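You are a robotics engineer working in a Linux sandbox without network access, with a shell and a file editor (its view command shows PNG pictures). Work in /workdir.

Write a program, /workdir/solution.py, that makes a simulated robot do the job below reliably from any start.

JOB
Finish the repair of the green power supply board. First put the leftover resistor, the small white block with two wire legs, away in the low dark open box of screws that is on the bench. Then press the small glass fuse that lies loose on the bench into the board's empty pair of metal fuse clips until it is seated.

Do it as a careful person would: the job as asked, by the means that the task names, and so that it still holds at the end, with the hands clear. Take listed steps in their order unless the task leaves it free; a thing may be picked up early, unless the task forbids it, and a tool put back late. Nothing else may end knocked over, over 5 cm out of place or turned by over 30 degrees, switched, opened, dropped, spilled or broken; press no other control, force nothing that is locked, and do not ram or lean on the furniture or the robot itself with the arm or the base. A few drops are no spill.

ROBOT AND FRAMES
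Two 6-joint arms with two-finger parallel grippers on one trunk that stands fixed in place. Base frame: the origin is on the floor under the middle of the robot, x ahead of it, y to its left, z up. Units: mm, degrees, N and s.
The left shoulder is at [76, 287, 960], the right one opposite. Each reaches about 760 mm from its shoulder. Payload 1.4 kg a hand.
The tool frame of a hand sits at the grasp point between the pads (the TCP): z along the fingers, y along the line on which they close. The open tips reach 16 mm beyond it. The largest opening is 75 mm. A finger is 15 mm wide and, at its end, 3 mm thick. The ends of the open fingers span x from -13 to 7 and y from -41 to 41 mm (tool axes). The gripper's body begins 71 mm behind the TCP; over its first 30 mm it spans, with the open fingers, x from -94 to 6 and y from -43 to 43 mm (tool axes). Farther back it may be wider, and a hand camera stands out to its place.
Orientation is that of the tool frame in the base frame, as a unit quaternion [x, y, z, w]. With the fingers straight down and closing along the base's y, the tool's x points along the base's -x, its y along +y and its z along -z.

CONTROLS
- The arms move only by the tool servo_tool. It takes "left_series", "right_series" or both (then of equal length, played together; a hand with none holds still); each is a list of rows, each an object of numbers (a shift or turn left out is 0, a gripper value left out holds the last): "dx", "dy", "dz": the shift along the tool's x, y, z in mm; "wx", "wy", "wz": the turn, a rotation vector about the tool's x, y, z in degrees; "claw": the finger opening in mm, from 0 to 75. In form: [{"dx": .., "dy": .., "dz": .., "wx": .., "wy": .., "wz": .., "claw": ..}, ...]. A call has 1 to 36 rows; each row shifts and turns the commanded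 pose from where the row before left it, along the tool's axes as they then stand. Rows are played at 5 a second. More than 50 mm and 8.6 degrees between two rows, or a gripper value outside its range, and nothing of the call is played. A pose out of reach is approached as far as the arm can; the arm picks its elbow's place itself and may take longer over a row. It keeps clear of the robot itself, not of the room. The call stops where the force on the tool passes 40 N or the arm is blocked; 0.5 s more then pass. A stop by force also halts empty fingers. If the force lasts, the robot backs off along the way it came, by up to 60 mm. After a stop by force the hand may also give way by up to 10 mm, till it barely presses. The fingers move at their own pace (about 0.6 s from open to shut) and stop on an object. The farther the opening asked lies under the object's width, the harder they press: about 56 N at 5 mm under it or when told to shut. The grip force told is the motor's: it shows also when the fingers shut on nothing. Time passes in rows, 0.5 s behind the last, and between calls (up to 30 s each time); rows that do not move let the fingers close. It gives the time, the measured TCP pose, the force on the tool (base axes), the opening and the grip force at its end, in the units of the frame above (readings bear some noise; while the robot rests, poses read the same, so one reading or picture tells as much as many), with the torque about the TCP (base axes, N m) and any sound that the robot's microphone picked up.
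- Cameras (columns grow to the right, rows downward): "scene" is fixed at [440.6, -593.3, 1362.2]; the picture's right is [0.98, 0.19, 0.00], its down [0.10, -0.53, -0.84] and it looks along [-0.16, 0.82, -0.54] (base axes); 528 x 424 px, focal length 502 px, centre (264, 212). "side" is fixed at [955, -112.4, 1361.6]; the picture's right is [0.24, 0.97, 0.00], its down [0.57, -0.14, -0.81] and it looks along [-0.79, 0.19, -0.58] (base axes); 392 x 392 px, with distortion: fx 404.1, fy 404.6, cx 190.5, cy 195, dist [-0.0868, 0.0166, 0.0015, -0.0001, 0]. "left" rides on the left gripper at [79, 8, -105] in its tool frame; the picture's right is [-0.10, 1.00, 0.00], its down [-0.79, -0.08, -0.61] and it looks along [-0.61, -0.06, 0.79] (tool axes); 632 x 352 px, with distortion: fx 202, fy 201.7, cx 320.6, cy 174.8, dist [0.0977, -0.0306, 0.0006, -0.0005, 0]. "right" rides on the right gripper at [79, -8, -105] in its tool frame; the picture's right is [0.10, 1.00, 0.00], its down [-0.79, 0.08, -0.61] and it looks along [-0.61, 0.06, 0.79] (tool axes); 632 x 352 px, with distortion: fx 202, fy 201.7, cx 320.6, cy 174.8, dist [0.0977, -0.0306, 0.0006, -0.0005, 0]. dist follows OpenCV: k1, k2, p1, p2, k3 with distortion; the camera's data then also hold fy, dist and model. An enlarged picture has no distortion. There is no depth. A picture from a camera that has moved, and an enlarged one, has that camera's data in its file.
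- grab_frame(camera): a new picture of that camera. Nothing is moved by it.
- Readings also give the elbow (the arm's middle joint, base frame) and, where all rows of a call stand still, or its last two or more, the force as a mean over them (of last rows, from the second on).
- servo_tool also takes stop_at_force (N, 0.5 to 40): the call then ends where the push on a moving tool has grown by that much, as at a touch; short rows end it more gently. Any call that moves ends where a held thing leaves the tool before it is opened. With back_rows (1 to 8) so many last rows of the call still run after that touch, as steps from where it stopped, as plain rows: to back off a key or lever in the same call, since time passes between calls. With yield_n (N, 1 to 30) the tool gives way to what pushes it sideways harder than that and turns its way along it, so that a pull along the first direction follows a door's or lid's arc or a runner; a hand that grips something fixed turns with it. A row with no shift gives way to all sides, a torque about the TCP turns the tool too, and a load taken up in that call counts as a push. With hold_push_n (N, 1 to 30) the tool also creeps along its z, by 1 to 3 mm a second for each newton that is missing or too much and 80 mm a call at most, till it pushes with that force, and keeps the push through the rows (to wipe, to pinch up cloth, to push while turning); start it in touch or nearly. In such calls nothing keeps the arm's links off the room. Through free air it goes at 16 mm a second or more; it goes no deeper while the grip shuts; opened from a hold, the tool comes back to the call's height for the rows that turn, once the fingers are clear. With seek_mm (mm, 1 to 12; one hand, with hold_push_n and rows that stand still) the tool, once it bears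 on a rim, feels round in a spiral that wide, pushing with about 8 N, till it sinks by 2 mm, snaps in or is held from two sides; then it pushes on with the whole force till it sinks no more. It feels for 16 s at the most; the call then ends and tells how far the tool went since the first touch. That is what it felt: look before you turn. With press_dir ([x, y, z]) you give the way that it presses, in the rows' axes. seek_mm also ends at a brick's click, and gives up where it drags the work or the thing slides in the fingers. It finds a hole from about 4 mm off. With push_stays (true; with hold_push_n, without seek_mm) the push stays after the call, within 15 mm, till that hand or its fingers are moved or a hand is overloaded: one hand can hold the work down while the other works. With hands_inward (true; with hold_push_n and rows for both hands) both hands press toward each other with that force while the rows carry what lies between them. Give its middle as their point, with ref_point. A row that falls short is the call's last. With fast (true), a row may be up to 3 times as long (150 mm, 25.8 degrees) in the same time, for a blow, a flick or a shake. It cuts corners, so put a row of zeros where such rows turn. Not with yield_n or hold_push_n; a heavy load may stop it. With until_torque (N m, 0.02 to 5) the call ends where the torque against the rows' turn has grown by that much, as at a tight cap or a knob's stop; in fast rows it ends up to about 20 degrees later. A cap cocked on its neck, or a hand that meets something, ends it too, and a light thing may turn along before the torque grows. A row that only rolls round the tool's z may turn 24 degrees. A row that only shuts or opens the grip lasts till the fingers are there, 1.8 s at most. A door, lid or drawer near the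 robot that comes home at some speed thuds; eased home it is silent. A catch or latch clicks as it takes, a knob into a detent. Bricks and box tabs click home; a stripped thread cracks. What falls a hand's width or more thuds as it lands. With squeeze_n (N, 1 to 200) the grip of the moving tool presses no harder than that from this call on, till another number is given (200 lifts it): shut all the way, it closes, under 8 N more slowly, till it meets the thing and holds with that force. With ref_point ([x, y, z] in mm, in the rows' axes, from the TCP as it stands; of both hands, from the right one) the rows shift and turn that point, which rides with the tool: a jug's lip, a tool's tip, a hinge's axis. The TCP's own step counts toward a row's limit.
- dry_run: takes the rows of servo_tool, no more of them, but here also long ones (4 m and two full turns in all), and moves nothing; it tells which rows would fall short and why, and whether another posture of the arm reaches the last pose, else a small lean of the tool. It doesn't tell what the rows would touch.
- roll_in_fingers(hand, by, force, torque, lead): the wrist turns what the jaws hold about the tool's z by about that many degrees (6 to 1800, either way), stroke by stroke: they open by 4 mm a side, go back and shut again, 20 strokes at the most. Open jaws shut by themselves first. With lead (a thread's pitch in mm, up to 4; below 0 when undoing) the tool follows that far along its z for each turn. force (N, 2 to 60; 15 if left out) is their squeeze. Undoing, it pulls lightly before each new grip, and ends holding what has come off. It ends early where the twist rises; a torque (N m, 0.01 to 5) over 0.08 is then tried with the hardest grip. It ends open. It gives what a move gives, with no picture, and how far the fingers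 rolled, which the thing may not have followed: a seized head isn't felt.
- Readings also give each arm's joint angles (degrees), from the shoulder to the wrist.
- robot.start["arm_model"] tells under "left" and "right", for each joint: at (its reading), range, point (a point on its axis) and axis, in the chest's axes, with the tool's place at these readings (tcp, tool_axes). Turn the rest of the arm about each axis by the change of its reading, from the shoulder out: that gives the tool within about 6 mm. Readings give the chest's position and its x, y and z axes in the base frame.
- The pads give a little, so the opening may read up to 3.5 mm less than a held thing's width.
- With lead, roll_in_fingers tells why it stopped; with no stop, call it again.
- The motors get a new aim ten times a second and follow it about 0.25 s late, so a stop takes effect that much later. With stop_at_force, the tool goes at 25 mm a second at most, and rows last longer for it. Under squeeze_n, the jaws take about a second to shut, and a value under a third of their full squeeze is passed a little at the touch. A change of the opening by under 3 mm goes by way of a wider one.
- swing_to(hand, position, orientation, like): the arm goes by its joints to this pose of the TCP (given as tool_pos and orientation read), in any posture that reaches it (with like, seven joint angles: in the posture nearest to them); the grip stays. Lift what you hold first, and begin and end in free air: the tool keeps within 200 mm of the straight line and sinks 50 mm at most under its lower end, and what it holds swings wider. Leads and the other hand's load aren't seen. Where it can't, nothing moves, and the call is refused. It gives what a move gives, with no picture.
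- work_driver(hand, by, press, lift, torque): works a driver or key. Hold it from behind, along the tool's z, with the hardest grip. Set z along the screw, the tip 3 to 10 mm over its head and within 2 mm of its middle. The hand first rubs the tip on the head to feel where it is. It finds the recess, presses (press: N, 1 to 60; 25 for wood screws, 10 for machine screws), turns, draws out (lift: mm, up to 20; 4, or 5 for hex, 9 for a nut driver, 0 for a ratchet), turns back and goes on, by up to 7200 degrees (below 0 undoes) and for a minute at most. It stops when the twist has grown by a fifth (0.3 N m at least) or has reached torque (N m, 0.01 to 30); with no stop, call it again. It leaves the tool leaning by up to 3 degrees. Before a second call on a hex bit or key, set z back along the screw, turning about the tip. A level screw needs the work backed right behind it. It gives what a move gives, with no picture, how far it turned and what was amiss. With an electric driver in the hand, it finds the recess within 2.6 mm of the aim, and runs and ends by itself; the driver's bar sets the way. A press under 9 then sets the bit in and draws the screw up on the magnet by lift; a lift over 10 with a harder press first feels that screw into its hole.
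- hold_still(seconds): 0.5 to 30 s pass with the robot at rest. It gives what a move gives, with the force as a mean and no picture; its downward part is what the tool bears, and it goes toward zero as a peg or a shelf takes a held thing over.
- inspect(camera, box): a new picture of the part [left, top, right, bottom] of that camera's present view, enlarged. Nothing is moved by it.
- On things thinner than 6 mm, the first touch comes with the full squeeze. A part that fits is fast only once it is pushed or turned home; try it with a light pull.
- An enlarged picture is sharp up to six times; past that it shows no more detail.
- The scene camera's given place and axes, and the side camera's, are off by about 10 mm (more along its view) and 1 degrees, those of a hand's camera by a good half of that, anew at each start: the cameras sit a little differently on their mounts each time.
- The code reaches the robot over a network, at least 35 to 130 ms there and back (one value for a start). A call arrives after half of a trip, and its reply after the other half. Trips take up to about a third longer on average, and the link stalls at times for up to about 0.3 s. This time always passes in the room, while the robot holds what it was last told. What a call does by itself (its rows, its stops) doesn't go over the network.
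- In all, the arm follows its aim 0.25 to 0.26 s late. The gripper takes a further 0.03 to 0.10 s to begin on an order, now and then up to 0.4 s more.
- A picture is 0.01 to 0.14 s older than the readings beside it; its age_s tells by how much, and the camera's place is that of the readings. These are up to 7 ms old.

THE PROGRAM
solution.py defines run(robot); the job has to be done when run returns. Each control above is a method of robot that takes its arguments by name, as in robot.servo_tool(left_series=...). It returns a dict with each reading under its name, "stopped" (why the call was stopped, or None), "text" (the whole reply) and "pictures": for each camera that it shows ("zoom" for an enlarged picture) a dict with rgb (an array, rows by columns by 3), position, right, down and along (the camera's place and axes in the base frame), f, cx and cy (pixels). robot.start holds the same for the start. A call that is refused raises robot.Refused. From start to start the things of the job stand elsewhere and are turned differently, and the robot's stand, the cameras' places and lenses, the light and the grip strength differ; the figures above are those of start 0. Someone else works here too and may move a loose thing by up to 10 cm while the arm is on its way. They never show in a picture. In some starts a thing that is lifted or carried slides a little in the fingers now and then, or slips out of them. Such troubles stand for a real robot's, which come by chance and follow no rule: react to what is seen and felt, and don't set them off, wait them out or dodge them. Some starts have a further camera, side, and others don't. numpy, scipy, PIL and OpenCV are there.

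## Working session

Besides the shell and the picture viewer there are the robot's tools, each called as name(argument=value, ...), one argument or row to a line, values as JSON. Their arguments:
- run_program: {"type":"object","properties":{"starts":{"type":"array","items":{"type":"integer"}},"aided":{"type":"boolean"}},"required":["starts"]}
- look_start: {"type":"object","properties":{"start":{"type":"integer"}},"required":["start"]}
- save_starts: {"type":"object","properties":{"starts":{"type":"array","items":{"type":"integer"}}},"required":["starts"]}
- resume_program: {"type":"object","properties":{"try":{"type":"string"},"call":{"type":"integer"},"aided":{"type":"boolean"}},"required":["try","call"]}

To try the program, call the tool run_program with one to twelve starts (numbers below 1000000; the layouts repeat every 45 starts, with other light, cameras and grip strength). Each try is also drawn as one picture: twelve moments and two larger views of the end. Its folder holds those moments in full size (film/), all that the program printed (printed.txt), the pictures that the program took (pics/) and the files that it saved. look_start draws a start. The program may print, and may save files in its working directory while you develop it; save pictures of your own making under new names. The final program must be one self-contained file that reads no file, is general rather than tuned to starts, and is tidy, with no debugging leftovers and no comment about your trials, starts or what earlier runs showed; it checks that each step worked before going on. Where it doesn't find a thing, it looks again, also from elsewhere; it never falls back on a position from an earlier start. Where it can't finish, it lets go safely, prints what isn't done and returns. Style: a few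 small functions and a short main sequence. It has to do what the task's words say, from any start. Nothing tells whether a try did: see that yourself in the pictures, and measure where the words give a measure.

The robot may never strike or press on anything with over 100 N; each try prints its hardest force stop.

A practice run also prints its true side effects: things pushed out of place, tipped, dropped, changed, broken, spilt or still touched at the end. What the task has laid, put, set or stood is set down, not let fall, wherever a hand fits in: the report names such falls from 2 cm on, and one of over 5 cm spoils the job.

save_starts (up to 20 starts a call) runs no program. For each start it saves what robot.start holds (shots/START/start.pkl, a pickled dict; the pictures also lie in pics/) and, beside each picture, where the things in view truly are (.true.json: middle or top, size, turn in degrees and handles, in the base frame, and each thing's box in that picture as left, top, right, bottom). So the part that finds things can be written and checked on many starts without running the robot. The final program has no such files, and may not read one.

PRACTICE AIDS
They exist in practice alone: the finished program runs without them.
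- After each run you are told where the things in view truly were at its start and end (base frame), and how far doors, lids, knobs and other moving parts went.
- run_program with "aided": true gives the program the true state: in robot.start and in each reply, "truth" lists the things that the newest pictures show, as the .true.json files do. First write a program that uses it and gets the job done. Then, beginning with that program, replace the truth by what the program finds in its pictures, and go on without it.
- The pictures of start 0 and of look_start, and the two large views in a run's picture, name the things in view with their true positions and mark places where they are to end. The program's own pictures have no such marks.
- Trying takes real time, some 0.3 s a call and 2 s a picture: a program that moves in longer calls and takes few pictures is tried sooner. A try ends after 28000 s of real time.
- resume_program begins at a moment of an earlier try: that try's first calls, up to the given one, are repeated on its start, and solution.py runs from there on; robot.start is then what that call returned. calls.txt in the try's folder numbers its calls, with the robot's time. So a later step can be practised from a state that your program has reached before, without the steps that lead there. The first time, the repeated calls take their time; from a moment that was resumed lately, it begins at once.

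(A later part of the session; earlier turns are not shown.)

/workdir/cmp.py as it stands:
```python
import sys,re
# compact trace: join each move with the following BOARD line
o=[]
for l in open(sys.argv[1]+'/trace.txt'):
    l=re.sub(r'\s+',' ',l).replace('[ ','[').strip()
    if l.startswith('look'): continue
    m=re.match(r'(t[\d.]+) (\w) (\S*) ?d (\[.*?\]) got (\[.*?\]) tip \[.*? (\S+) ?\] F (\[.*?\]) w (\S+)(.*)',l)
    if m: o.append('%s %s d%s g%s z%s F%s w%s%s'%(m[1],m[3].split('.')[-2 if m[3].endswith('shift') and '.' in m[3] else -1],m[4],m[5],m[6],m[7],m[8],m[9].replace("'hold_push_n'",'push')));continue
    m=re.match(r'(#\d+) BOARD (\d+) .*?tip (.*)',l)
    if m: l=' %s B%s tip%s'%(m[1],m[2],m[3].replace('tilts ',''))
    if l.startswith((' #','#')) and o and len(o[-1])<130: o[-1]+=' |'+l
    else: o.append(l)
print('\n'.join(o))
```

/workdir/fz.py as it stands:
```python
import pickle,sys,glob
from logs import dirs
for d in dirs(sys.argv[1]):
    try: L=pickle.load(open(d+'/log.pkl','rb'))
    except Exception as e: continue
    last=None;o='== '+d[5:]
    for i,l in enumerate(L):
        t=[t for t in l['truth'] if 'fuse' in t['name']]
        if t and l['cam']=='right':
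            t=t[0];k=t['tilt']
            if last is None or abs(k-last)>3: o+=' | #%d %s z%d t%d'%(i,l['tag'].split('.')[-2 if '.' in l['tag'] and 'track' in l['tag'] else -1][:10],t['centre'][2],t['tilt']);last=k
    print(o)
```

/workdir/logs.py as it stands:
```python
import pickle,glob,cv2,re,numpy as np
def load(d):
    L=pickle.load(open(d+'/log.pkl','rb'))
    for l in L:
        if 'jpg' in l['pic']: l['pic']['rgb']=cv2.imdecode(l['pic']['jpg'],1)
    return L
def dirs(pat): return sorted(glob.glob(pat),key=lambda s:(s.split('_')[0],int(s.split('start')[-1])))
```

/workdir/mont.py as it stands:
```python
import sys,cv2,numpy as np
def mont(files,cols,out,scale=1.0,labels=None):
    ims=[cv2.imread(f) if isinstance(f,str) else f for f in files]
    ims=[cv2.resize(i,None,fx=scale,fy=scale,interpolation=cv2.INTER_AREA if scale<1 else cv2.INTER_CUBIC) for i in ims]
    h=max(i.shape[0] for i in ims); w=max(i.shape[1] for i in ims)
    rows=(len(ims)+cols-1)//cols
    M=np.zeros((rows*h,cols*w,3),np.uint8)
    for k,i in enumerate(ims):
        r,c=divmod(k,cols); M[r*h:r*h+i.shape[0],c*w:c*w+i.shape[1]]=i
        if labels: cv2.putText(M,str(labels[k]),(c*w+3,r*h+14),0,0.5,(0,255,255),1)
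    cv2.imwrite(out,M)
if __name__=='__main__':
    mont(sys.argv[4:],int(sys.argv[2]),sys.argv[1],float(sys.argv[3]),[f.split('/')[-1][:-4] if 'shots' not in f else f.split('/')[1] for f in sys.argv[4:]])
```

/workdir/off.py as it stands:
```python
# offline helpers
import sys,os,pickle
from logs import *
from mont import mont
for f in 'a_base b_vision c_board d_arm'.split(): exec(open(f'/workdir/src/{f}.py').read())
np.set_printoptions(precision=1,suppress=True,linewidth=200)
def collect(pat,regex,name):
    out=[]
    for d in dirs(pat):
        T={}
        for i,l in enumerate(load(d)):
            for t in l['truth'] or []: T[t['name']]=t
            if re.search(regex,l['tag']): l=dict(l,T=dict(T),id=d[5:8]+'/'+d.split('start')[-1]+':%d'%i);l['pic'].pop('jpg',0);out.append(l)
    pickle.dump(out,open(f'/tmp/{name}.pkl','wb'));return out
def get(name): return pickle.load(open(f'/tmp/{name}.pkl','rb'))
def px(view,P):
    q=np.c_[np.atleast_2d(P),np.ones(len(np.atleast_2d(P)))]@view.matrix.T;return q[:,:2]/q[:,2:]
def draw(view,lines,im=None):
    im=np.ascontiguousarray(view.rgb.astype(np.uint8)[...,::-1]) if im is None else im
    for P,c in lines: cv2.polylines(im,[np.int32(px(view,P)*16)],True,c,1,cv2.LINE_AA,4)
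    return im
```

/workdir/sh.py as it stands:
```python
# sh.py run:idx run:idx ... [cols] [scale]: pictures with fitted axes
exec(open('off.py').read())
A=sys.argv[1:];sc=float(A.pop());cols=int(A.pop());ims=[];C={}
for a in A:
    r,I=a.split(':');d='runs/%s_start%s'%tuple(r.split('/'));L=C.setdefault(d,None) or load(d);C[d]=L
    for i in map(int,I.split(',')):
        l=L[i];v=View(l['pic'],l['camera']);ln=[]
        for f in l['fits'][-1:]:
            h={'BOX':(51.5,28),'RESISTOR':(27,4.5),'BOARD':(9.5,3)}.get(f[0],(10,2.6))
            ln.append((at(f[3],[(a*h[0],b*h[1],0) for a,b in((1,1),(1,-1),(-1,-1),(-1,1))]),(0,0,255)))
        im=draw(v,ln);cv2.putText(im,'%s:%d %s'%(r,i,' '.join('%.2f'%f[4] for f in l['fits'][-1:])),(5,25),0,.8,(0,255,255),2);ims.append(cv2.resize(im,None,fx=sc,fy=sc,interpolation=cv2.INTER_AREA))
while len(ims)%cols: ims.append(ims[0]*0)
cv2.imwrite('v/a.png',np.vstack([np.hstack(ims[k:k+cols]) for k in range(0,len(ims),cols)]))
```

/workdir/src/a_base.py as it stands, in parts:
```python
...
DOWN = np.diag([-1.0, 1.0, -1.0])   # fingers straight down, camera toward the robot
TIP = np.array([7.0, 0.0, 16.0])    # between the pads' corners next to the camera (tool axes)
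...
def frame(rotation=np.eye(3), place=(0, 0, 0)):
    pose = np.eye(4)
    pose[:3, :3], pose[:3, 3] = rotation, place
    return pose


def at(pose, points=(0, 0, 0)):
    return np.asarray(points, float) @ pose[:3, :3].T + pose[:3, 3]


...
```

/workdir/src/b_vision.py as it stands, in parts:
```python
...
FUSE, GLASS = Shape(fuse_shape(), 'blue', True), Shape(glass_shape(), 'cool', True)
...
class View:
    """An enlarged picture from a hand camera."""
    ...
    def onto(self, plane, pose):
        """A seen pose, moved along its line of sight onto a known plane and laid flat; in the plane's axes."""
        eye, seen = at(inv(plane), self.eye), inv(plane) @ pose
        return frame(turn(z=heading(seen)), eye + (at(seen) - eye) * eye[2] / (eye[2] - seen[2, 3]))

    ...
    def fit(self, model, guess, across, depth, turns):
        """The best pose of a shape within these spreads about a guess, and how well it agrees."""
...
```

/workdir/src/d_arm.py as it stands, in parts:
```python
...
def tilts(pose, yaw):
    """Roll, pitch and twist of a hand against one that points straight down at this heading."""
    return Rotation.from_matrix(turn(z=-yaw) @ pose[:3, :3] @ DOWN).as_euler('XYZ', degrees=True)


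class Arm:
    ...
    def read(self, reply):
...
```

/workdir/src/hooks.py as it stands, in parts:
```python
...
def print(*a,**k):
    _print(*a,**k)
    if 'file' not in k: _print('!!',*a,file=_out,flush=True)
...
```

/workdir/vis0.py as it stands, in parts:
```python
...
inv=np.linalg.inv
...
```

run_program(
  starts=[1,4,7,11,12,25,34,6],
  aided=true,
)

```text
start 1: the program ran to its end; ended at 182 s after 298 calls; force stops 0; side effects: none; picture: runs/032_start1/film.png
truly, at the start (base frame, mm): power resistor middle [424.0, 61.0, 784.0], turned 142.0 degrees; box of wood screws middle [579.0, 188.0, 806.0], turned -82.0 degrees; power supply board middle [587.0, -22.0, 813.0], turned 55.0 degrees; glass fuse middle [490.0, -180.0, 783.0], turned -90.0 degrees; fan rotor middle [582.0, -18.0, 797.0], turned to -0.0 degrees (shut 0.0, open 360.0)
truly, at the end (base frame, mm): power resistor middle [580.0, 175.0, 787.0], turned 96.0 degrees; box of wood screws middle [578.0, 188.0, 806.0], turned -81.0 degrees; power supply board middle [586.0, -22.0, 813.0], turned 55.0 degrees; glass fuse middle [633.0, -31.0, 819.0], turned -124.0 degrees; fan rotor middle [581.0, -19.0, 797.0], turned to 0.5 degrees (shut 0.0, open 360.0); board wire middle [684.0, 19.0, 790.0]; board wire middle [680.0, 28.0, 790.0]; air gun hose middle [777.0, -106.0, 811.0]; iron cord middle [802.0, -211.0, 788.0]; air heat knob middle [866.0, 36.0, 848.0], turned to 0.0 degrees (shut 0.0, open 270.0); air flow knob middle [884.0, -11.0, 848.0], turned to 135.0 degrees (shut 0.0, open 270.0); air switch middle [886.0, 11.0, 809.0], turned to -12.0 degrees (shut -12.0, open 12.0); iron heat knob middle [901.0, -58.0, 848.0], turned to 0.0 degrees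 (shut 0.0, open 270.0); iron switch middle [900.0, -26.0, 809.0], turned to -12.0 degrees (shut -12.0, open 12.0); test probe middle [941.0, 133.0, 787.0], turned 11.0 degrees; hot air gun middle [1000.0, -87.0, 896.0], turned 21.0 degrees
truly, parts that move: fan rotor turns from 0 (shut) to 360 (open) degrees: -0 at the start, -0 to 0.5 on the way, 0.5 at the end; left bench drawer slides from 0 (shut) to 300 (open) mm: 0 at the start, 0 to 0 on the way, 0 at the end; air heat knob turns from 0 (shut) to 270 (open) degrees: 0 at the start, 0 to 0 on the way, 0 at the end; air flow knob turns from 0 (shut) to 270 (open) degrees: 135 at the start, 135 to 135 on the way, 135 at the end; iron heat knob turns from 0 (shut) to 270 (open) degrees: 0 at the start, 0 to 0 on the way, 0 at the end; air switch turns from -12 (shut) to 12 (open) degrees: -12 at the start, -12 to -12 on the way, -12 at the end; iron switch turns from -12 (shut) to 12 (open) degrees: -12 at the start, -12 to -12 on the way, -12 at the end; right bench drawer slides from 0 (shut) to 300 (open) mm: 0 at the start, 0 to 0 on the way, 0 at the end
put_away_resistor: the box is not where it was
seat_fuse: the fuse did not snap in
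Not done: the fuse did not snap in

start 4: the program ran to its end; ended at 156 s after 246 calls; force stops 0; side effects: none; picture: runs/032_start4/film.png
truly, at the start (base frame, mm): power resistor middle [327.0, 90.0, 784.0], turned -28.0 degrees; box of wood screws middle [446.0, 220.0, 806.0], turned 145.0 degrees; power supply board middle [469.0, -74.0, 813.0], turned -23.0 degrees; glass fuse middle [390.0, -230.0, 783.0], turned -90.0 degrees; fan rotor middle [471.0, -68.0, 797.0], turned to -0.0 degrees (shut 0.0, open 360.0); board wire middle [530.0, -162.0, 792.0]; board wire middle [537.0, -156.0, 792.0]; left bench drawer middle [481.0, 285.0, 666.0], slid to 0.0 (shut 0.0, open 300.0); air gun hose middle [677.0, -156.0, 811.0]
truly, at the end (base frame, mm): power resistor middle [449.0, 219.0, 787.0], turned -34.0 degrees; box of wood screws middle [446.0, 220.0, 806.0], turned 145.0 degrees; power supply board middle [468.0, -74.0, 813.0], turned -24.0 degrees; glass fuse middle [467.0, -121.0, 819.0], turned 154.0 degrees; fan rotor middle [470.0, -68.0, 797.0], turned to 0.4 degrees (shut 0.0, open 360.0); board wire middle [529.0, -163.0, 792.0]; board wire middle [536.0, -157.0, 792.0]; air gun hose middle [677.0, -156.0, 811.0]; iron cord middle [702.0, -261.0, 788.0]; air heat knob middle [766.0, -14.0, 848.0], turned to 0.0 degrees (shut 0.0, open 270.0); air flow knob middle [784.0, -61.0, 848.0], turned to 135.0 degrees (shut 0.0, open 270.0); air switch middle [786.0, -39.0, 809.0], turned to -12.0 degrees (shut -12.0, open 12.0); iron heat knob middle [801.0, -108.0, 848.0], turned to 0.0 degrees (shut 0.0, open 270.0); iron switch middle [800.0, -76.0, 809.0], turned to -12.0 degrees (shut -12.0, open 12.0);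 right bench drawer middle [481.0, -425.0, 666.0], slid to 0.0 (shut 0.0, open 300.0); charging plug middle [669.0, -448.0, 784.0], turned -165.0 degrees
truly, parts that move: fan rotor turns from 0 (shut) to 360 (open) degrees: -0 at the start, -0 to 0.4 on the way, 0.4 at the end; left bench drawer slides from 0 (shut) to 300 (open) mm: 0 at the start, 0 to 0 on the way, 0 at the end; right bench drawer slides from 0 (shut) to 300 (open) mm: 0 at the start, 0 to 0 on the way, 0 at the end; range dial turns from 0 (shut) to 324 (open) degrees: 252 at the start, 252 to 252 on the way, 252 at the end; air heat knob turns from 0 (shut) to 270 (open) degrees: 0 at the start, 0 to 0 on the way, 0 at the end; air flow knob turns from 0 (shut) to 270 (open) degrees: 135 at the start, 135 to 135 on the way, 135 at the end; air switch turns from -12 (shut) to 12 (open) degrees: -12 at the start, -12 to -12 on the way, -12 at the end; alcohol spray bottle trigger turns from 0 (shut) to 20 (open) degrees: -0 at the start, -0 to -0 on the way, -0 at the end
seat_fuse: the fuse did not snap in
Not done: the fuse did not snap in

start 7: the program ran to its end; ended at 124 s after 176 calls; force stops 0; side effects: none; picture: runs/032_start7/film.png
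truly, at the start (base frame, mm): power resistor middle [325.0, 159.0, 784.0], turned -170.0 degrees; box of wood screws middle [365.0, 267.0, 806.0], turned 169.0 degrees; power supply board middle [475.0, -9.0, 813.0], turned 112.0 degrees; fan rotor middle [469.0, -11.0, 797.0], turned to -0.0 degrees (shut 0.0, open 360.0); board wire middle [485.0, 97.0, 792.0]; board wire middle [494.0, 96.0, 792.0]; left bench drawer middle [481.0, 335.0, 666.0], slid to 0.0 (shut 0.0, open 300.0)
truly, at the end (base frame, mm): power resistor middle [367.0, 266.0, 787.0], turned 169.0 degrees; box of wood screws middle [365.0, 267.0, 806.0], turned 169.0 degrees; power supply board middle [475.0, -9.0, 813.0], turned 112.0 degrees; right bench drawer middle [481.0, -375.0, 666.0], slid to 0.0 (shut 0.0, open 300.0); left bench drawer middle [481.0, 335.0, 666.0], slid to 0.0 (shut 0.0, open 300.0); board wire middle [485.0, 97.0, 792.0]; board wire middle [494.0, 96.0, 792.0]
truly, parts that move: fan rotor turns from 0 (shut) to 360 (open) degrees: -0 at the start, -0 to -0 on the way, -0 at the end; left bench drawer slides from 0 (shut) to 300 (open) mm: 0 at the start, 0 to 0 on the way, 0 at the end; right bench drawer slides from 0 (shut) to 300 (open) mm: 0 at the start, 0 to 0 on the way, 0 at the end; range dial turns from 0 (shut) to 324 (open) degrees: 252 at the start, 252 to 252 on the way, 252 at the end; air heat knob turns from 0 (shut) to 270 (open) degrees: 0 at the start, 0 to 0 on the way, 0 at the end; air flow knob turns from 0 (shut) to 270 (open) degrees: 135 at the start, 135 to 135 on the way, 135 at the end; air switch turns from -12 (shut) to 12 (open) degrees: -12 at the start, -12 to -12 on the way, -12 at the end; iron switch turns from -12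 (shut) to 12 (open) degrees: -12 at the start, -12 to -12 on the way, -12 at the end
Done.

start 11: the program ran to its end; ended at 146 s after 205 calls; force stops 0; side effects: none; picture: runs/032_start11/film.png
truly, at the start (base frame, mm): power resistor middle [373.0, 214.0, 784.0], turned -70.0 degrees; box of wood screws middle [443.0, 247.0, 806.0], turned -90.0 degrees; power supply board middle [371.0, 5.0, 813.0], turned -54.0 degrees; board wire middle [378.0, -102.0, 792.0]; board wire middle [387.0, -100.0, 792.0]; fan rotor middle [376.0, 9.0, 797.0], turned to -0.0 degrees (shut 0.0, open 360.0); glass fuse middle [390.0, -180.0, 783.0], turned -90.0 degrees; left bench drawer middle [481.0, 335.0, 666.0], slid to 0.0 (shut 0.0, open 300.0)
truly, at the end (base frame, mm): power resistor middle [490.0, 260.0, 787.0], turned 78.0 degrees; box of wood screws middle [493.0, 256.0, 806.0], turned -101.0 degrees; power supply board middle [371.0, 5.0, 813.0], turned -54.0 degrees; board wire middle [378.0, -102.0, 792.0]; board wire middle [387.0, -100.0, 792.0]; right bench drawer middle [481.0, -375.0, 666.0], slid to 0.0 (shut 0.0, open 300.0); glass fuse middle [344.0, -32.0, 819.0], turned -54.0 degrees; left bench drawer middle [481.0, 335.0, 666.0], slid to 0.0 (shut 0.0, open 300.0)
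truly, parts that move: fan rotor turns from 0 (shut) to 360 (open) degrees: -0 at the start, -0 to -0 on the way, 0 at the end; left bench drawer slides from 0 (shut) to 300 (open) mm: 0 at the start, 0 to 0 on the way, 0 at the end; right bench drawer slides from 0 (shut) to 300 (open) mm: 0 at the start, 0 to 0 on the way, 0 at the end; range dial turns from 0 (shut) to 324 (open) degrees: 252 at the start, 252 to 252 on the way, 252 at the end; air heat knob turns from 0 (shut) to 270 (open) degrees: 0 at the start, 0 to 0 on the way, 0 at the end; air flow knob turns from 0 (shut) to 270 (open) degrees: 135 at the start, 135 to 135 on the way, 135 at the end; air switch turns from -12 (shut) to 12 (open) degrees: -12 at the start, -12 to -12 on the way, -12 at the end
put_away_resistor: the box is not where it was
Done.

start 12: the program ran to its end; ended at 132 s after 166 calls; force stops 0; side effects: none; picture: runs/032_start12/film.png
truly, at the start (base frame, mm): power resistor middle [365.0, 96.0, 784.0], turned 71.0 degrees; box of wood screws middle [532.0, 143.0, 806.0], turned 13.0 degrees; power supply board middle [532.0, -33.0, 813.0], turned 95.0 degrees; fan rotor middle [526.0, -34.0, 797.0], turned to -0.0 degrees (shut 0.0, open 360.0); board wire middle [572.0, 65.0, 792.0]; board wire middle [581.0, 62.0, 792.0]
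truly, at the end (base frame, mm): power resistor middle [537.0, 146.0, 787.0], turned -168.0 degrees; box of wood screws middle [532.0, 143.0, 806.0], turned 13.0 degrees; power supply board middle [532.0, -33.0, 813.0], turned 95.0 degrees; right bench drawer middle [531.0, -375.0, 666.0], slid to 0.0 (shut 0.0, open 300.0); left bench drawer middle [531.0, 335.0, 666.0], slid to 0.0 (shut 0.0, open 300.0)
truly, parts that move: fan rotor turns from 0 (shut) to 360 (open) degrees: -0 at the start, -0 to -0 on the way, -0 at the end; right bench drawer slides from 0 (shut) to 300 (open) mm: 0 at the start, 0 to 0 on the way, 0 at the end; left bench drawer slides from 0 (shut) to 300 (open) mm: 0 at the start, 0 to 0 on the way, 0 at the end; air heat knob turns from 0 (shut) to 270 (open) degrees: 0 at the start, 0 to 0 on the way, 0 at the end; air flow knob turns from 0 (shut) to 270 (open) degrees: 135 at the start, 135 to 135 on the way, 135 at the end; iron heat knob turns from 0 (shut) to 270 (open) degrees: 0 at the start, 0 to 0 on the way, 0 at the end; air switch turns from -12 (shut) to 12 (open) degrees: -12 at the start, -12 to -12 on the way, -12 at the end; iron switch turns from -12 (shut) to 12 (open) degrees: -12 at the start, -12 to -12 on the way, -12 at the end
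Done.

start 25: the program ran to its end; ended at 403 s after 755 calls; force stops 0; side effects: fuse is still touched; picture: runs/032_start25/film.png
truly, at the start (base frame, mm): power resistor middle [389.0, -21.0, 784.0], turned -53.0 degrees; box of wood screws middle [492.0, 240.0, 806.0], turned 57.0 degrees; power supply board middle [556.0, -58.0, 813.0], turned 92.0 degrees; fan rotor middle [550.0, -58.0, 797.0], turned to 0.0 degrees (shut 0.0, open 360.0); board wire middle [603.0, 38.0, 792.0]; board wire middle [611.0, 34.0, 792.0]
truly, at the end (base frame, mm): power resistor middle [489.0, 239.0, 787.0], turned 58.0 degrees; box of wood screws middle [492.0, 240.0, 806.0], turned 57.0 degrees; power supply board middle [553.0, -59.0, 813.0], turned 91.0 degrees; glass fuse middle [592.0, -47.0, 852.0], turned -88.0 degrees; fan rotor middle [547.0, -59.0, 797.0], turned to 0.1 degrees (shut 0.0, open 360.0); board wire middle [609.0, 33.0, 792.0]; board wire middle [601.0, 37.0, 792.0]; air gun hose middle [727.0, -156.0, 811.0]; air heat knob middle [816.0, -14.0, 848.0], turned to 0.0 degrees (shut 0.0, open 270.0); air flow knob middle [834.0, -61.0, 848.0], turned to 135.0 degrees (shut 0.0, open 270.0); air switch middle [836.0, -39.0, 809.0], turned to -12.0 degrees (shut -12.0, open 12.0); iron switch middle [850.0, -76.0, 809.0], turned to -12.0 degrees (shut -12.0, open 12.0); iron cord middle [752.0, -261.0, 788.0]; test probe middle [891.0, 83.0, 787.0], turned 11.0 degrees; rework station middle [959.0, -43.0, 859.0], turned -70.0 degrees; alcohol spray bottle trigger middle [899.0, -250.0, 960.0], turned to -0.0 degrees (shut 0.0, open 20.0)
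truly, parts that move: fan rotor turns from 0 (shut) to 360 (open) degrees: 0 at the start, 0 to 0.1 on the way, 0.1 at the end; right bench drawer slides from 0 (shut) to 300 (open) mm: 0 at the start, 0 to 0 on the way, 0 at the end; left bench drawer slides from 0 (shut) to 300 (open) mm: 0 at the start, 0 to 0 on the way, 0 at the end; air heat knob turns from 0 (shut) to 270 (open) degrees: 0 at the start, 0 to 0 on the way, 0 at the end; alcohol spray bottle trigger turns from 0 (shut) to 20 (open) degrees: -0 at the start, -0 to -0 on the way, -0 at the end; air flow knob turns from 0 (shut) to 270 (open) degrees: 135 at the start, 135 to 135 on the way, 135 at the end; air switch turns from -12 (shut) to 12 (open) degrees: -12 at the start, -12 to -12 on the way, -12 at the end; iron switch turns from -12 (shut) to 12 (open) degrees: -12 at the start, -12 to -12 on the way, -12 at the end
seat_fuse: the board is not where it was
seat_fuse: the fuse does not go down between the clips
seat_fuse: the board is not where it was
seat_fuse: the fuse does not go down between the clips
seat_fuse: the fuse does not go down between the clips
Not done: the fuse does not go down between the clips

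start 34: the program ran to its end; ended at 514 s after 919 calls; force stops 0; side effects: none; picture: runs/032_start34/film.png
truly, at the start (base frame, mm): power resistor middle [455.0, 166.0, 784.0], turned -60.0 degrees; box of wood screws middle [507.0, 322.0, 806.0], turned -167.0 degrees; power supply board middle [518.0, 6.0, 813.0], turned 107.0 degrees; fan rotor middle [512.0, 4.0, 797.0], turned to -0.0 degrees (shut 0.0, open 360.0); board wire middle [536.0, 111.0, 792.0]; board wire middle [546.0, 110.0, 792.0]
truly, at the end (base frame, mm): power resistor middle [510.0, 321.0, 787.0], turned 15.0 degrees; box of wood screws middle [507.0, 322.0, 806.0], turned -167.0 degrees; power supply board middle [515.0, 4.0, 813.0], turned 107.0 degrees; glass fuse middle [552.0, 33.0, 819.0], turned -73.0 degrees; fan rotor middle [509.0, 2.0, 797.0], turned to 0.1 degrees (shut 0.0, open 360.0); board wire middle [543.0, 108.0, 792.0]; board wire middle [534.0, 110.0, 792.0]; air gun hose middle [777.0, -56.0, 811.0]; air heat knob middle [866.0, 86.0, 848.0], turned to 0.0 degrees (shut 0.0, open 270.0); iron cord middle [802.0, -161.0, 788.0]; air flow knob middle [884.0, 39.0, 848.0], turned to 135.0 degrees (shut 0.0, open 270.0); air switch middle [886.0, 61.0, 809.0], turned to -12.0 degrees (shut -12.0, open 12.0); right bench drawer middle [581.0, -325.0, 666.0], slid to 0.0 (shut 0.0, open 300.0); left bench drawer middle [581.0, 385.0, 666.0], slid to 0.0 (shut 0.0, open 300.0); test probe middle [941.0, 183.0, 787.0], turned 11.0 degrees; alcohol spray bottle trigger middle [949.0, -150.0, 960.0], turned to -0.0 degrees (shut 0.0, open 20.0)
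truly, parts that move: fan rotor turns from 0 (shut) to 360 (open) degrees: -0 at the start, -0 to 0.1 on the way, 0.1 at the end; left bench drawer slides from 0 (shut) to 300 (open) mm: 0 at the start, 0 to 0 on the way, 0 at the end; air heat knob turns from 0 (shut) to 270 (open) degrees: 0 at the start, 0 to 0 on the way, 0 at the end; air flow knob turns from 0 (shut) to 270 (open) degrees: 135 at the start, 135 to 135 on the way, 135 at the end; air switch turns from -12 (shut) to 12 (open) degrees: -12 at the start, -12 to -12 on the way, -12 at the end; right bench drawer slides from 0 (shut) to 300 (open) mm: 0 at the start, 0 to 0 on the way, 0 at the end; alcohol spray bottle trigger turns from 0 (shut) to 20 (open) degrees: -0 at the start, -0 to -0 on the way, -0 at the end
seat_fuse: the fuse does not go down between the clips
seat_fuse: the fuse does not go down between the clips
seat_fuse: the fuse does not go down between the clips
seat_fuse: the fuse does not go down between the clips
seat_fuse: the fuse did not snap in
Not done: the fuse did not snap in

start 6: the program ran to its end; ended at 120 s after 170 calls; force stops 0; side effects: none; picture: runs/032_start6/film.png
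truly, at the start (base frame, mm): power resistor middle [314.0, 213.0, 784.0], turned -25.0 degrees; box of wood screws middle [474.0, 270.0, 806.0], turned 81.0 degrees; power supply board middle [478.0, 40.0, 813.0], turned 163.0 degrees; board wire middle [401.0, 114.0, 792.0]; board wire middle [408.0, 121.0, 792.0]; fan rotor middle [477.0, 34.0, 797.0], turned to -0.0 degrees (shut 0.0, open 360.0); left bench drawer middle [481.0, 335.0, 666.0], slid to 0.0 (shut 0.0, open 300.0)
truly, at the end (base frame, mm): power resistor middle [473.0, 267.0, 787.0], turned 81.0 degrees; box of wood screws middle [474.0, 270.0, 806.0], turned 81.0 degrees; power supply board middle [478.0, 40.0, 813.0], turned 163.0 degrees; board wire middle [408.0, 121.0, 792.0]; board wire middle [401.0, 114.0, 792.0]; left bench drawer middle [481.0, 335.0, 666.0], slid to 0.0 (shut 0.0, open 300.0); right bench drawer middle [481.0, -375.0, 666.0], slid to 0.0 (shut 0.0, open 300.0); glass fuse middle [477.0, 86.0, 819.0], turned 163.0 degrees
truly, parts that move: fan rotor turns from 0 (shut) to 360 (open) degrees: -0 at the start, -0 to -0 on the way, 0 at the end; left bench drawer slides from 0 (shut) to 300 (open) mm: 0 at the start, 0 to 0 on the way, 0 at the end; right bench drawer slides from 0 (shut) to 300 (open) mm: 0 at the start, 0 to 0 on the way, 0 at the end; range dial turns from 0 (shut) to 324 (open) degrees: 252 at the start, 252 to 252 on the way, 252 at the end; air heat knob turns from 0 (shut) to 270 (open) degrees: 0 at the start, 0 to 0 on the way, 0 at the end; air flow knob turns from 0 (shut) to 270 (open) degrees: 135 at the start, 135 to 135 on the way, 135 at the end; iron heat knob turns from 0 (shut) to 270 (open) degrees: 0 at the start, 0 to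 0 on the way, 0 at the end; iron switch turns from -12 (shut) to 12 (open) degrees: -12 at the start, -12 to -12 on the way, -12 at the end
Done.
```

```bash
cd /workdir; python fz.py 'runs/032_*'; cat > ff.sh <<'E'
#!/bin/bash
# ff.sh RUN from to : compact fuse-phase trace
python cmp.py runs/$1 | awk '/ BOARD| B[0-9]+ tip/{f=1} f' | sed -E 's/F\[[^ ]* [^ ]* +([^]]*)\]/F\1/; s/ yaw [-0-9.]* moved \[[^]]*\]//; s/ w[0-9.]+ / /; s/(GLASS|FUSE) ([0-9.]*) \[[^]]*\]/\1 \2/' | sed -n "${2:-1},${3:-999}p" | cut -c1-${4:-165}
E
chmod +x ff.sh; ./ff.sh 032_start4 | tail -n +12 | head -78
```

```text
== 032_start1 | #39 calibrate_ z783 t0 | #80 approach z921 t20 | #85 lower z843 t16 | #97 press_home z819 t0 | #106 lower z819 t5 | #107 lower z819 t14 | #108 lower z819 t23 | #109 press_home z819 t45
== 032_start4 | #31 calibrate_ z783 t0 | #68 press_home z819 t10 | #79 lower z819 t14 | #83 press_home z819 t10 | #96 lower z819 t14 | #100 press_home z819 t10 | #114 lower z819 t14
== 032_start6 | #33 search_r z783 t0 | #52 approach z909 t9 | #68 press_home z819 t0
== 032_start7 | #41 search_r z783 t0 | #59 approach z903 t10 | #75 press_home z819 t0
== 032_start11 | #37 calibrate_ z783 t0
== 032_start12 | #33 search_r z783 t0 | #52 approach z913 t16 | #53 approach z865 t11 | #69 press_home z819 t0
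== 032_start25 | #36 search_r z783 t0 | #65 approach z909 t15 | #66 search_r z964 t23 | #68 approach z904 t16 | #73 lower z847 t12 | #104 lower z823 t16 | #145 lower z839 t12 | #176 search_r z956 t17 | #178 approach z918 t13 | #180 search_r z974 t28 | #182 approach z904 t16 | #185 lower z852 t12 | #281 search_r z968 t31 | #282 search_r z976 t25 | #283 search_r z970 t13
== 032_start34 | #35 search_r z783 t0 | #75 lower z783 t45 | #86 approach z901 t81 | #93 lower z834 t77 | #167 search_r z957 t58 | #169 search_r z972 t63 | #172 approach z907 t79 | #175 lower z840 t75 | #250 search_r z962 t54 | #252 approach z913 t77 | #253 approach z862 t72 | #326 lower z839 t68 | #329 search_r z975 t55 | #334 approach z891 t66 | #367 lower z831 t62 | #418 search_r z963 t44 | #420 approach z913 t65 | #421 approach z866 t61 | #434 press_home z819 t90 | #443 lower z819 t94 | #446 press_home z819 t90 | #471 lower z819 t84 | #474 press_home z819 t90
t74.0 lower d[-0.4 0.4 -3. ] g[-2.1 0.1 -3.5] z795.3 F1.8 |#45 GLASS 0.62 tool [0.8 0.2 43.6]
t74.9 lower d[0.4 0.5 -3. ] g[0.2 0.2 -3.1] z791.9 F1.7 |#46 GLASS 0.63 tool [-1.1 0.7 41.3]
t75.8 lower d[0.1 0.5 -3. ] g[0.1 -0.3 -2. ] z789.8 F2.4 |#47 GLASS 0.63 tool [-1.8 1.3 38.4]
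t76.7 lower d[-0.2 0.6 -3. ] g[-0.4 0.3 -3.2] z786.5 F1.5 |#48 GLASS 0.66 tool [-3.5 1.3 36. ]
t79.5 press d[0. 0. 0.] g[-0.4 -0.5 -6.6] z780. F6.1 {push: 3} |#49 GLASS 0.72 tool [-5.2 0.9 27.9]
t81.8 grip d[0. 0. 0.] g[-2.7 0.1 0.7] z780.6 F6.9 {'squeeze_n': 4}
t83.1 grip d[0. 0. 0.] g[0.2 0.1 0. ] z780.6 F6.3 {'squeeze_n': 20}
t83.9 lift d[0. 0. 24.4] g[-8.1 -1.5 7.8] z788.4 F-2.8 w4.3
t84.7 lift d[0. 0. 16.6] g[4.3 1. 18.7] z807.1 F-3.6 w4.3
t85.7 lift d[0. 0. 47.9] g[-1.4 0.1 47.8] z854.9 F-3.6 w4.3
t86.7 go d[-0.2 0. 45.1] g[0.4 1.2 44.9] z899.8 F-2.9 w4.3
t90.6 go d[77.7 116.8 -2.5] g[78.8 115.2 4.7] z904.5 F-1.5 | #50 B26 tip[-3.8 -7.8 86.2] [-0.6 -23.1 0.1] fuse [-1.2 -7.7 89. ] [0.1 -0.1]
t91.8 go d[5.4 8.1 -38.8] g[8.1 10.6 -33.6] z870.7 F2.  | #51 B24 tip[0.5 4.9 52.4] [-0.8 -23.7 -0.3] fuse [3.1 4.9 55.1] [-0.2 0.4]
 #52 B24 tip[0.6 4.8 52.2] [-0.7 -23.6 -0.3] fuse [3.2 4.9 55. ] [-0.2 0.4]
t92.8 lower d[-3. -1.8 -7.7] g[-3.7 -1.9 -9.7] z860.8 F2.2 | #53 B24 tip[-2. 1.8 42.1] [-0.9 -23.4 -0.2] fuse [0.7 1.9 44.8] [-0.2 0.2]
t93.8 lower d[-0.8 -0.8 -5.2] g[-0.7 -1.1 -4.8] z855.9 F1.5 | #54 B21 tip[-2.5 1.2 37.3] [-0.9 -23.4 -0.3] fuse [0.1 1.2 40.1] [-0.2 0.2]
t94.8 lower d[-0.4 -0.6 -4. ] g[-1.7 -1. -5.5] z850.4 F1.6 | #55 B21 tip[-4. -0.5 31.9] [-1. -23.3 -0.3] fuse [-1.4 -0.5 34.6] [-0.2 0.1]
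t95.7 lower d[0.9 -0.1 -3. ] g[1.8 0.1 0. ] z850.2 F1.3 | #56 B21 tip[-2.7 1. 31.9] [-0.7 -23.6 -0.2] fuse [-0.1 1. 34.7] [-0.2 0.4]
t96.7 lower d[-0.2 -0.6 -3. ] g[0.7 -0.2 -1.2] z848.9 F1.2 | #57 B21 tip[-2.3 1.5 30.4] [-0.5 -23.7 -0.2] fuse [0.4 1.5 33.2] [-0.2 0.5]
t97.6 lower d[-0.6 -0.7 -3. ] g[-1.2 -0.7 -3.8] z845. F2.2 | #58 B22 tip[-3.1 0.6 26.6] [-0.7 -23.7 -0.3] fuse [-0.5 0.6 29.4] [-0.2 0.5]
t98.5 lower d[0.1 -0.4 -3. ] g[-0.7 -0.8 -3. ] z842. F1.8 | #59 B22 tip[-3.5 -0.1 23.5] [-0.6 -23.6 -0.3] fuse [-0.9 -0. 26.2] [-0.2 0.4]
t99.6 lower d[0.5 -0.2 -3. ] g[0. -0. -3.2] z838.8 F1.4 | #60 B20 tip[-3.3 0.2 20.3] [-0.6 -23.7 -0.3] fuse [-0.7 0.2 23.1] [-0.2 0.5]
#61 GLASS 0.80 tool [4.4 -0. 15.1] | #62 B20 tip[-3.3 0.2 20.3] [-0.6 -23.6 -0.2] fuse [-2.7 0.2 23.1] [-0.2 0.4]
t100.8 lower d[1.4 -0.8 -3.8] g[1.5 0. -4.2] z834.4 F0.7 | #63 B20 tip[-2.2 1. 16. ] [-0.6 -23.7 -0.1] fuse [-1.6 1.1 18.8] [-0.1 0.5]
t101.7 lower d[0.6 -1. -3. ] g[1.1 -1.7 -1.4] z832.8 F1.2 | #64 B21 tip[-0.5 0.5 14.4] [-0.5 -23.8 -0.2] fuse [0.2 0.5 17.1] [-0.1 0.6]
t102.7 lower d[-0.2 -0.2 -3. ] g[-0.6 -1.2 -3.9] z828.8 F1.5 | #65 B18 tip[-0.1 -0.9 10.3] [-0.6 -23.8 -0.2] fuse [0.5 -0.9 13. ] [-0.2 0.6]
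t103.7 lower d[-0.1 0.6 -3. ] g[-0.1 0.2 -2.6] z826. F0.6 | #66 B17 tip[0.2 -0.6 7.6] [-0.6 -23.8 -0.2] fuse [0.8 -0.6 10.4] [-0.1 0.6]
t104.6 lower d[-0.3 0.5 -3. ] g[-0.2 0.4 -2.2] z823.6 F2.3 | #67 B15 tip[0.6 -0.2 5. ] [-0.5 -23.8 -0.1] fuse [1.2 -0.1 7.8] [-0.1 0.6]
t106.3 grip d[0. 0. 0.] g[-0.5 -0.1 -0.7] z822.6 F1.1 w15.3
t107.3 lift d[0. 0. 28.] g[-5.4 -3.2 13.3] z835.9 F-2.9 w15.3
t108.1 lift d[0. 0. 14.7] g[1.1 0.4 15.8] z851.7 F-2.1 w15.3
t110.2 grip d[0. 0. 0.] g[-0.2 0.1 3.3] z854.7 F-1.2 | #69 B22 tip[-3.4 -5. 35.8] [-1.9 -22.7 -0.2]
t111.2 lower d[1.8 2.5 -7.8] g[2.1 1.4 0.2] z854.5 F0.9 | #70 B21 tip[-1.5 -2.6 36.1] [-1.4 -23.2 -0.2]
t112.1 lower d[0.1 1.7 -7.9] g[2.7 2.2 -5. ] z849.4 F0.8 | #71 B21 tip[0.8 0.7 31.1] [-1.1 -23.5 -0.1]
t113.1 lower d[-2. 0.5 -6.6] g[-1.1 1.4 -5.4] z843.9 F1.2 | #72 B22 tip[-0.7 1.4 25. ] [-1. -23.5 -0.1]
t114.0 lower d[-1.4 -0.3 -5.1] g[-1.2 0.4 -4.3] z838.9 F1.4 | #73 B22 tip[-2. 1.8 20.5] [-0.9 -23.5 -0. ]
t115.0 lower d[-0.8 -0.8 -4. ] g[-1.6 -1.5 -4.5] z834.1 F1.4 | #74 B20 tip[-3.3 0.2 15.5] [-1.1 -23.4 -0. ]
t115.9 lower d[0.4 -0.3 -3. ] g[0.5 -0.3 -2.4] z831.7 F1.4 | #75 B21 tip[-2.8 0.9 13.2] [-0.9 -23.5 -0. ]
t116.8 lower d[-0.1 -0.5 -3. ] g[-0.5 -0.8 -3. ] z828.5 F1.6 | #76 B19 tip[-3.1 0.5 10.1] [-0.9 -23.5 -0. ]
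t117.8 lower d[0.2 -0.4 -3. ] g[-0. -0.5 -3.9] z824.4 F2.8 | #77 B17 tip[-3. 0.6 5.7] [-0.8 -23.6 0. ]
t118.7 lower d[0.1 -0.5 -3. ] g[0.1 -0.4 -0.1] z824.1 F2.9 | #78 B19 tip[-2.8 0.8 5.7] [-0.8 -23.6 -0. ]
t119.7 lower d[-0. -0.5 -3. ] g[0.3 0.1 -0.4] z823.4 F4.9 | #79 B18 tip[-2.4 1.2 5.3] [-0.7 -23.8 -0. ]
t120.6 lower d[-0.4 -0.6 -3. ] g[0.6 -0.3 -0. ] z823.1 F6.4 | #80 B18 tip[-1.7 1.4 5.1] [-0.5 -24. 0.2]
t121.6 lower d[-0.8 -0.6 -3. ] g[0.5 -0.7 0.2] z823.2 F6.9 | #81 B18 tip[-1.1 1.5 5.1] [-0.3 -24.4 0.4]
t122.5 lower d[-1.2 -0.4 -3. ] g[0.1 -0.2 -0.1] z823. F6.9 | #82 B17 tip[-0.5 1.5 5. ] [-0. -24.8 0.3]
t123.7 lift d[0. 0. 30.] g[-7.9 -5.4 4.3] z826.9 F-2.6 w0.0
t124.7 lift d[0. 0. 25.8] g[0.4 0.2 25.6] z852.5 F-3.  | #83 B22 tip[-5.7 -5.9 33.5] [-2.1 -22.9 0.6] | #85 B23 tip[-5.7 -5.9 33.5] [-2.1 -23. 0.6]
t125.9 lower d[3.2 2.3 -7.2] g[1.6 1.7 0.7] z852.9 F-0.1 | #86 B22 tip[-4.2 -4. 34.6] [-1.7 -23.3 0.5]
t126.8 lower d[1.9 1.7 -7.5] g[2.2 1.2 -4.5] z848.3 F0.4 | #87 B23 tip[-2.4 -1.7 30.1] [-1.6 -23.4 0.4]
t127.8 lower d[0.4 1. -6.4] g[2.5 1.7 -5.4] z842.7 F1.1 | #88 B21 tip[-0.2 1.1 24.4] [-1.3 -23.6 0.4]
t128.7 lower d[-1.6 0. -5. ] g[1.2 1.1 -1.2] z841.4 F1.5 | #89 B21 tip[1.1 2.8 22.9] [-1. -24. 0.3]
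t129.7 lower d[-2.7 -0.5 -4.6] g[-3.7 -1.6 -7. ] z834.2 F1.7 | #90 B21 tip[-1.5 -0.4 15.8] [-1.2 -23.7 0.2]
t130.6 lower d[-0.4 0.5 -3. ] g[0.4 0.6 -0.6] z833.6 F1.7 | #91 B21 tip[-1. 0.4 15.2] [-1. -23.8 0.2]
t131.5 lower d[-0.9 0.2 -3. ] g[-1.3 -0.1 -2.6] z830.7 F1.6 | #92 B21 tip[-2.2 0. 12.3] [-1. -23.8 0.1]
t132.5 lower d[-0.2 0. -3. ] g[0.5 0.7 -2.9] z827.3 F1.6 | #93 B19 tip[-1.7 0.7 8.8] [-0.9 -23.9 0.1]
t133.4 lower d[-0.6 -0.2 -3. ] g[-1.5 -0. -3.2] z824.1 F2.2 | #94 B18 tip[-2.9 0.3 5.5] [-1. -23.8 0.2]
t134.4 lower d[0.1 -0.3 -3. ] g[-0.1 0. -0.3] z823.6 F4.7 | #95 B17 tip[-2.7 0.6 5.3] [-0.9 -23.9 0.2]
t135.3 lower d[-0.1 -0.4 -3. ] g[0.4 -0.2 0.2] z823.5 F5.5 | #96 B19 tip[-2.4 0.8 5.2] [-0.8 -24.1 0.1]
t136.2 lower d[-0.3 -0.4 -3. ] g[0.3 0.1 -0.1] z823.2 F6.9 | #97 B17 tip[-1.9 0.9 5.1] [-0.6 -24.3 0.1]
t137.2 lower d[-0.6 -0.3 -3. ] g[0.3 -0.4 0. ] z823. F7.  | #98 B18 tip[-1.3 1. 5.1] [-0.5 -24.6 0.2]
t138.1 lower d[-0.9 -0.2 -3. ] g[-0.1 -0.1 -0.4] z822.6 F8.9 | #99 B18 tip[-0.7 1.2 5. ] [-0.3 -25. 0.2]
t139.2 lift d[0. 0. 30.] g[-7.1 -4.6 4.2] z826.8 F-2.1 w0.0
t140.2 lift d[0. 0. 25.8] g[-0.3 0.3 23.7] z850.5 F-2.4 | #100 B22 tip[-6.3 -5.7 31.4] [-2.3 -23.1 0.4] | #102 B22 tip[-6.3 -5.7 31.4] [-2.3 -23.1 0.4]
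t141.5 lower d[3.5 2.1 -6.7] g[1.3 1. 0.8] z851. F0.3 | #103 B23 tip[-5. -4. 32.7] [-2. -23.3 0.4]
t142.4 lower d[2.4 1.5 -7. ] g[3.5 2.2 -3.8] z847.1 F0.5 | #104 B23 tip[-2.3 -0.5 28.9] [-1.8 -23.6 0.3]
t143.5 lower d[0. 0.3 -6.1] g[3.1 1.5 -3.1] z844. F1.9 | #105 B22 tip[0.2 2.6 25.6] [-1.3 -24. 0.3]
t144.4 lower d[-2.2 -0.7 -5.3] g[-1.4 -0.4 -4.5] z839.5 F2.1 | #106 B21 tip[-0.8 1.7 21. ] [-1.3 -24. 0.3]
t145.3 lower d[-1.4 -0.5 -4.1] g[-1.4 -0.5 -4.2] z835.2 F1.5 | #107 B22 tip[-1.5 0.8 16.8] [-1.3 -24. 0.3]
t146.3 lower d[-0.8 -0.2 -3.1] g[-1.3 -0.4 -2.9] z832.2 F1.3 | #108 B21 tip[-2.1 0. 13.5] [-1.3 -24. 0.3]
t147.3 lower d[-0.2 0.1 -3. ] g[0.2 0.2 -2.2] z829.8 F1.1 | #109 B19 tip[-2. 0.5 11.3] [-1.1 -24.1 0.3]
t148.2 lower d[-0.4 -0.1 -3. ] g[-1.4 -0.7 -3.3] z826.5 F1.7 | #110 B18 tip[-2.8 -0.4 8. ] [-1.2 -24. 0.3]
t149.2 lower d[0.2 0.2 -3. ] g[-0.1 0.5 -1.6] z824.8 F1.5 | #111 B18 tip[-2.7 0.1 6.3] [-1.2 -24. 0.3]
t150.2 lower d[0.1 -0.1 -3. ] g[0.2 0.3 -0.7] z823.8 F3.9 | #112 B18 tip[-2.5 0.4 5.6] [-1.1 -24.1 0.3]
t151.1 lower d[-0.1 -0.2 -3. ] g[0.1 -0. -0.4] z823.5 F5.  | #113 B17 tip[-2.3 0.7 5.4] [-1. -24.2 0.3]
t152.0 lower d[-0.3 -0.4 -3. ] g[0.5 -0.2 -0.3] z823.3 F7.  | #114 B17 tip[-1.9 1.1 5.2] [-0.8 -24.4 0.3]
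t153.0 lower d[-0.6 -0.4 -3. ] g[0.5 -0.3 0.2] z823.1 F8.5 | #115 B17 tip[-1.3 1.2 5. ] [-0.7 -24.7 0.3]
t153.9 lower d[-1. -0.3 -3. ] g[0.4 -0.9 0.1] z822.8 F8.2 | #116 B18 tip[-0.7 1.2 5.1] [-0.4 -25.1 0.4]
t155.0 lift d[0. 0. 30.] g[-7.4 -3.6 4.3] z827.1 F-1.6 w0.0
```

```bash
cd /workdir; grep FINGER runs/032_start4/trace.txt; python sh.py 032/4:49,61,67,68,84,118 3 0.7
```

```text
   #0 FINGER 0.83 [415.5 432.9 889.2] yaw 179.8 moved [7.3 5.9 1.1] tool [-0.3  5.8 14.9]
   #0 FINGER 0.84 [415.7 432.9 889. ] yaw 179.9 moved [ 0.2  0.1 -0.3] tool [-0.5  5.9 15.1]
   #31 FINGER 0.87 [ 409.1 -429.5  892.6] yaw -179.6 moved [ 0.2 -1.2  3.7] tool [ 6.8 -1.2 12.3]
   #31 FINGER 0.87 [ 409.2 -429.6  892.6] yaw -179.6 moved [ 0.  -0.1  0. ] tool [ 6.7 -1.3 12.3]
```

View /workdir/v/a.png

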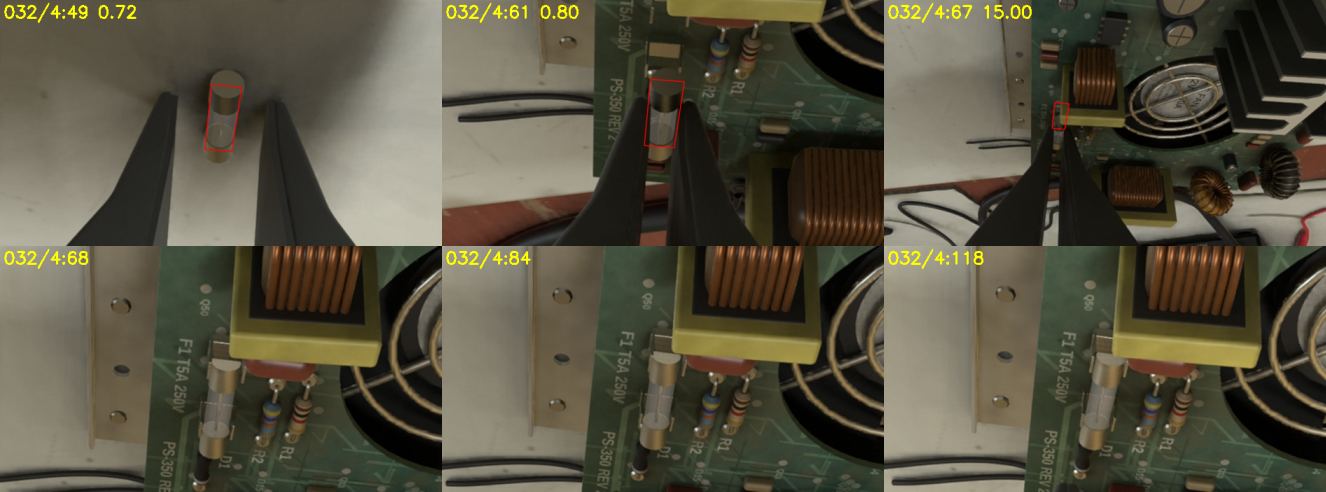

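```bash
cd /workdir; cat > land.py <<'E'
exec(open('off.py').read())
from multiprocessing import Pool
def one(d):
    try: L=pickle.load(open(d+'/log.pkl','rb'))
    except: return ''
    def V(i):
        l=L[i];l['pic']['rgb']=cv2.imdecode(l['pic']['jpg'],1);return View(l['pic'],l['camera'])
    I=[i for i,l in enumerate(L) if l['cam']=='right' and l['held'] is not None]
    if not I: return ''
    P=[i for i,l in enumerate(L) if i>I[0] and l['held'] is None]
    if not P: return ''
    i=P[0];r=i-1;rel=inv(L[r]['fits'][-1][3])@L[r]['pose']
    sg=np.sign((rel@frame(DOWN))[0,0]);tip=at(rel,TIP)
    h0=at(rel@L[I[0]]['held']);h1=at(rel@L[r]['held'])
    # board pose nearest in time to the picture after release
    j=[k for k in range(i,i+3) if L[k]['fits'] and L[k]['fits'][-1][0]=='BOARD'][0];b=L[j]['fits'][-1][3]
    v=V(i);pl=b@frame(place=(0,0,4.6));p,m=v.fit(GLASS,pl,6,0,(0,8,5));q=at(v.onto(pl,p))
    M=[k for k in I if L[k]['fits'] and L[k]['fits'][-1][0]=='GLASS'];dep=[]
    for k in (M[0],M[-1]):
        v=V(k);g=L[k]['pose']@L[k]['held'];p2,m2=v.fit(GLASS,g,4,10,(0,6,2));dep.append(at(inv(L[k]['pose'])@p2))
    t=[t['tilt'] for t in L[i]['truth'] if 'fuse' in t['name']]
    return '%-12s tip %s lean %.0f | pred pick %.1f meas %.1f z %.1f y %.1f | landed %.1f (%.2f) tilt %s | held0 %s held1 %s free %s'%(d[5:],tip*(sg,1,1),-tilts(rel,0 if sg>0 else 180)[1],h0[0]*sg,h1[0]*sg,h1[2],h1[1],q[0]*sg,m,t,at(L[I[0]]['held'])[::2],at(L[r]['held'])[::2],dep[-1][::2])
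print('\n'.join(filter(None,Pool(2).map(one,dirs(sys.argv[1])))))
E
python land.py 'runs/032_*';python land.py 'runs/027_*'
```

```text
032_start1   tip [-0.9 -0.3  3.2] lean 41 | pred pick -1.4 meas 0.5 z 6.3 y 0.0 | landed 13.3 (0.63) tilt [0] | held0 [ 5.7 13.7] held1 [ 3.9 14.6] free [ 2.4 17. ]
032_start4   tip [ 0.6 -0.2  5. ] lean 24 | pred pick 3.2 meas 1.2 z 7.8 y -0.1 | landed 4.5 (0.76) tilt [10] | held0 [ 3.5 14.5] held1 [ 5.3 13.7] free [-0.9 23. ]
032_start6   tip [-0.7  0.2  5.4] lean 29 | pred pick 0.6 meas 0.1 z 7.9 y 0.5 | landed -0.6 (0.80) tilt [0] | held0 [ 4.6 14.4] held1 [ 5.1 14.2] free [-1.4 24. ]
032_start7   tip [-1.9 -0.2  4.6] lean 26 | pred pick 0.6 meas 0.6 z 7.1 y 0.1 | landed 1.8 (0.76) tilt [0] | held0 [ 3.6 14.8] held1 [ 3.6 14.8] free [-0.7 21.2]
032_start11  tip [-1.7  0.2  3.9] lean 23 | pred pick 0.6 meas -0.1 z 6.5 y 0.2 | landed 0.9 (0.81) tilt [0] | held0 [ 3.8 14.5] held1 [ 4.4 14.3] free [-2.6 24.6]
032_start12  tip [-1.3 -0.4  4. ] lean 30 | pred pick 0.2 meas -0.5 z 6.6 y 0.1 | landed 0.8 (0.75) tilt [0] | held0 [ 4.4 14.5] held1 [ 5.  14.2] free [ 1.2 19.3]
032_start34  tip [-3.1 -2.1  5.1] lean 30 | pred pick -2.5 meas 1.5 z 7.6 y -1.5 | landed -0.9 (0.78) tilt [90] | held0 [ 5.3 14.3] held1 [ 1.7 16.1] free [-4.  23.8]
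027_start1   tip [-0.8 -0.5  3. ] lean 42 | pred pick 2.4 meas 5.6 z 7.9 y -0.1 | landed 13.3 (0.71) tilt [11] | held0 [ 2.  15.2] held1 [-1.1 16.6] free [-5.8 24.1]
027_start7   tip [-1.5 -0.1  4.6] lean 26 | pred pick -1.0 meas 0.1 z 7.6 y 0.3 | landed 2.0 (0.76) tilt [90] | held0 [ 5.2 13.7] held1 [ 4.2 14. ] free [ 1.5 18.1]
027_start10  tip [-1.4 -0.1  5.3] lean 16 | pred pick 0.7 meas 0.0 z 7.8 y -0.2 | landed 0.1 (0.84) tilt [0] | held0 [ 4.3 14.3] held1 [ 4.9 14.1] free [ 1.8 18.8]
027_start11  tip [-3.5  0.3  4.7] lean 21 | pred pick -1.4 meas 1.7 z 7.6 y 0.5 | landed 1.9 (0.82) tilt [135] | held0 [ 4.1 14.2] held1 [ 1.1 15.2] free [-5.7 24.8]
027_start25  tip [-0.3 -0.2  4.2] lean 38 | pred pick 1.1 meas 0.7 z 6.9 y 0.3 | landed 0.4 (0.75) tilt [0] | held0 [ 4.2 14.7] held1 [ 4.5 14.5] free [ 0.2 21.3]
027_start34  tip [-2.4 -0.5  4. ] lean 35 | pred pick -0.1 meas -0.3 z 6.4 y 0.1 | landed -7.6 (0.65) tilt [0] | held0 [ 3.7 15.1] held1 [ 3.8 15.1] free [-2.4 23.6]
```

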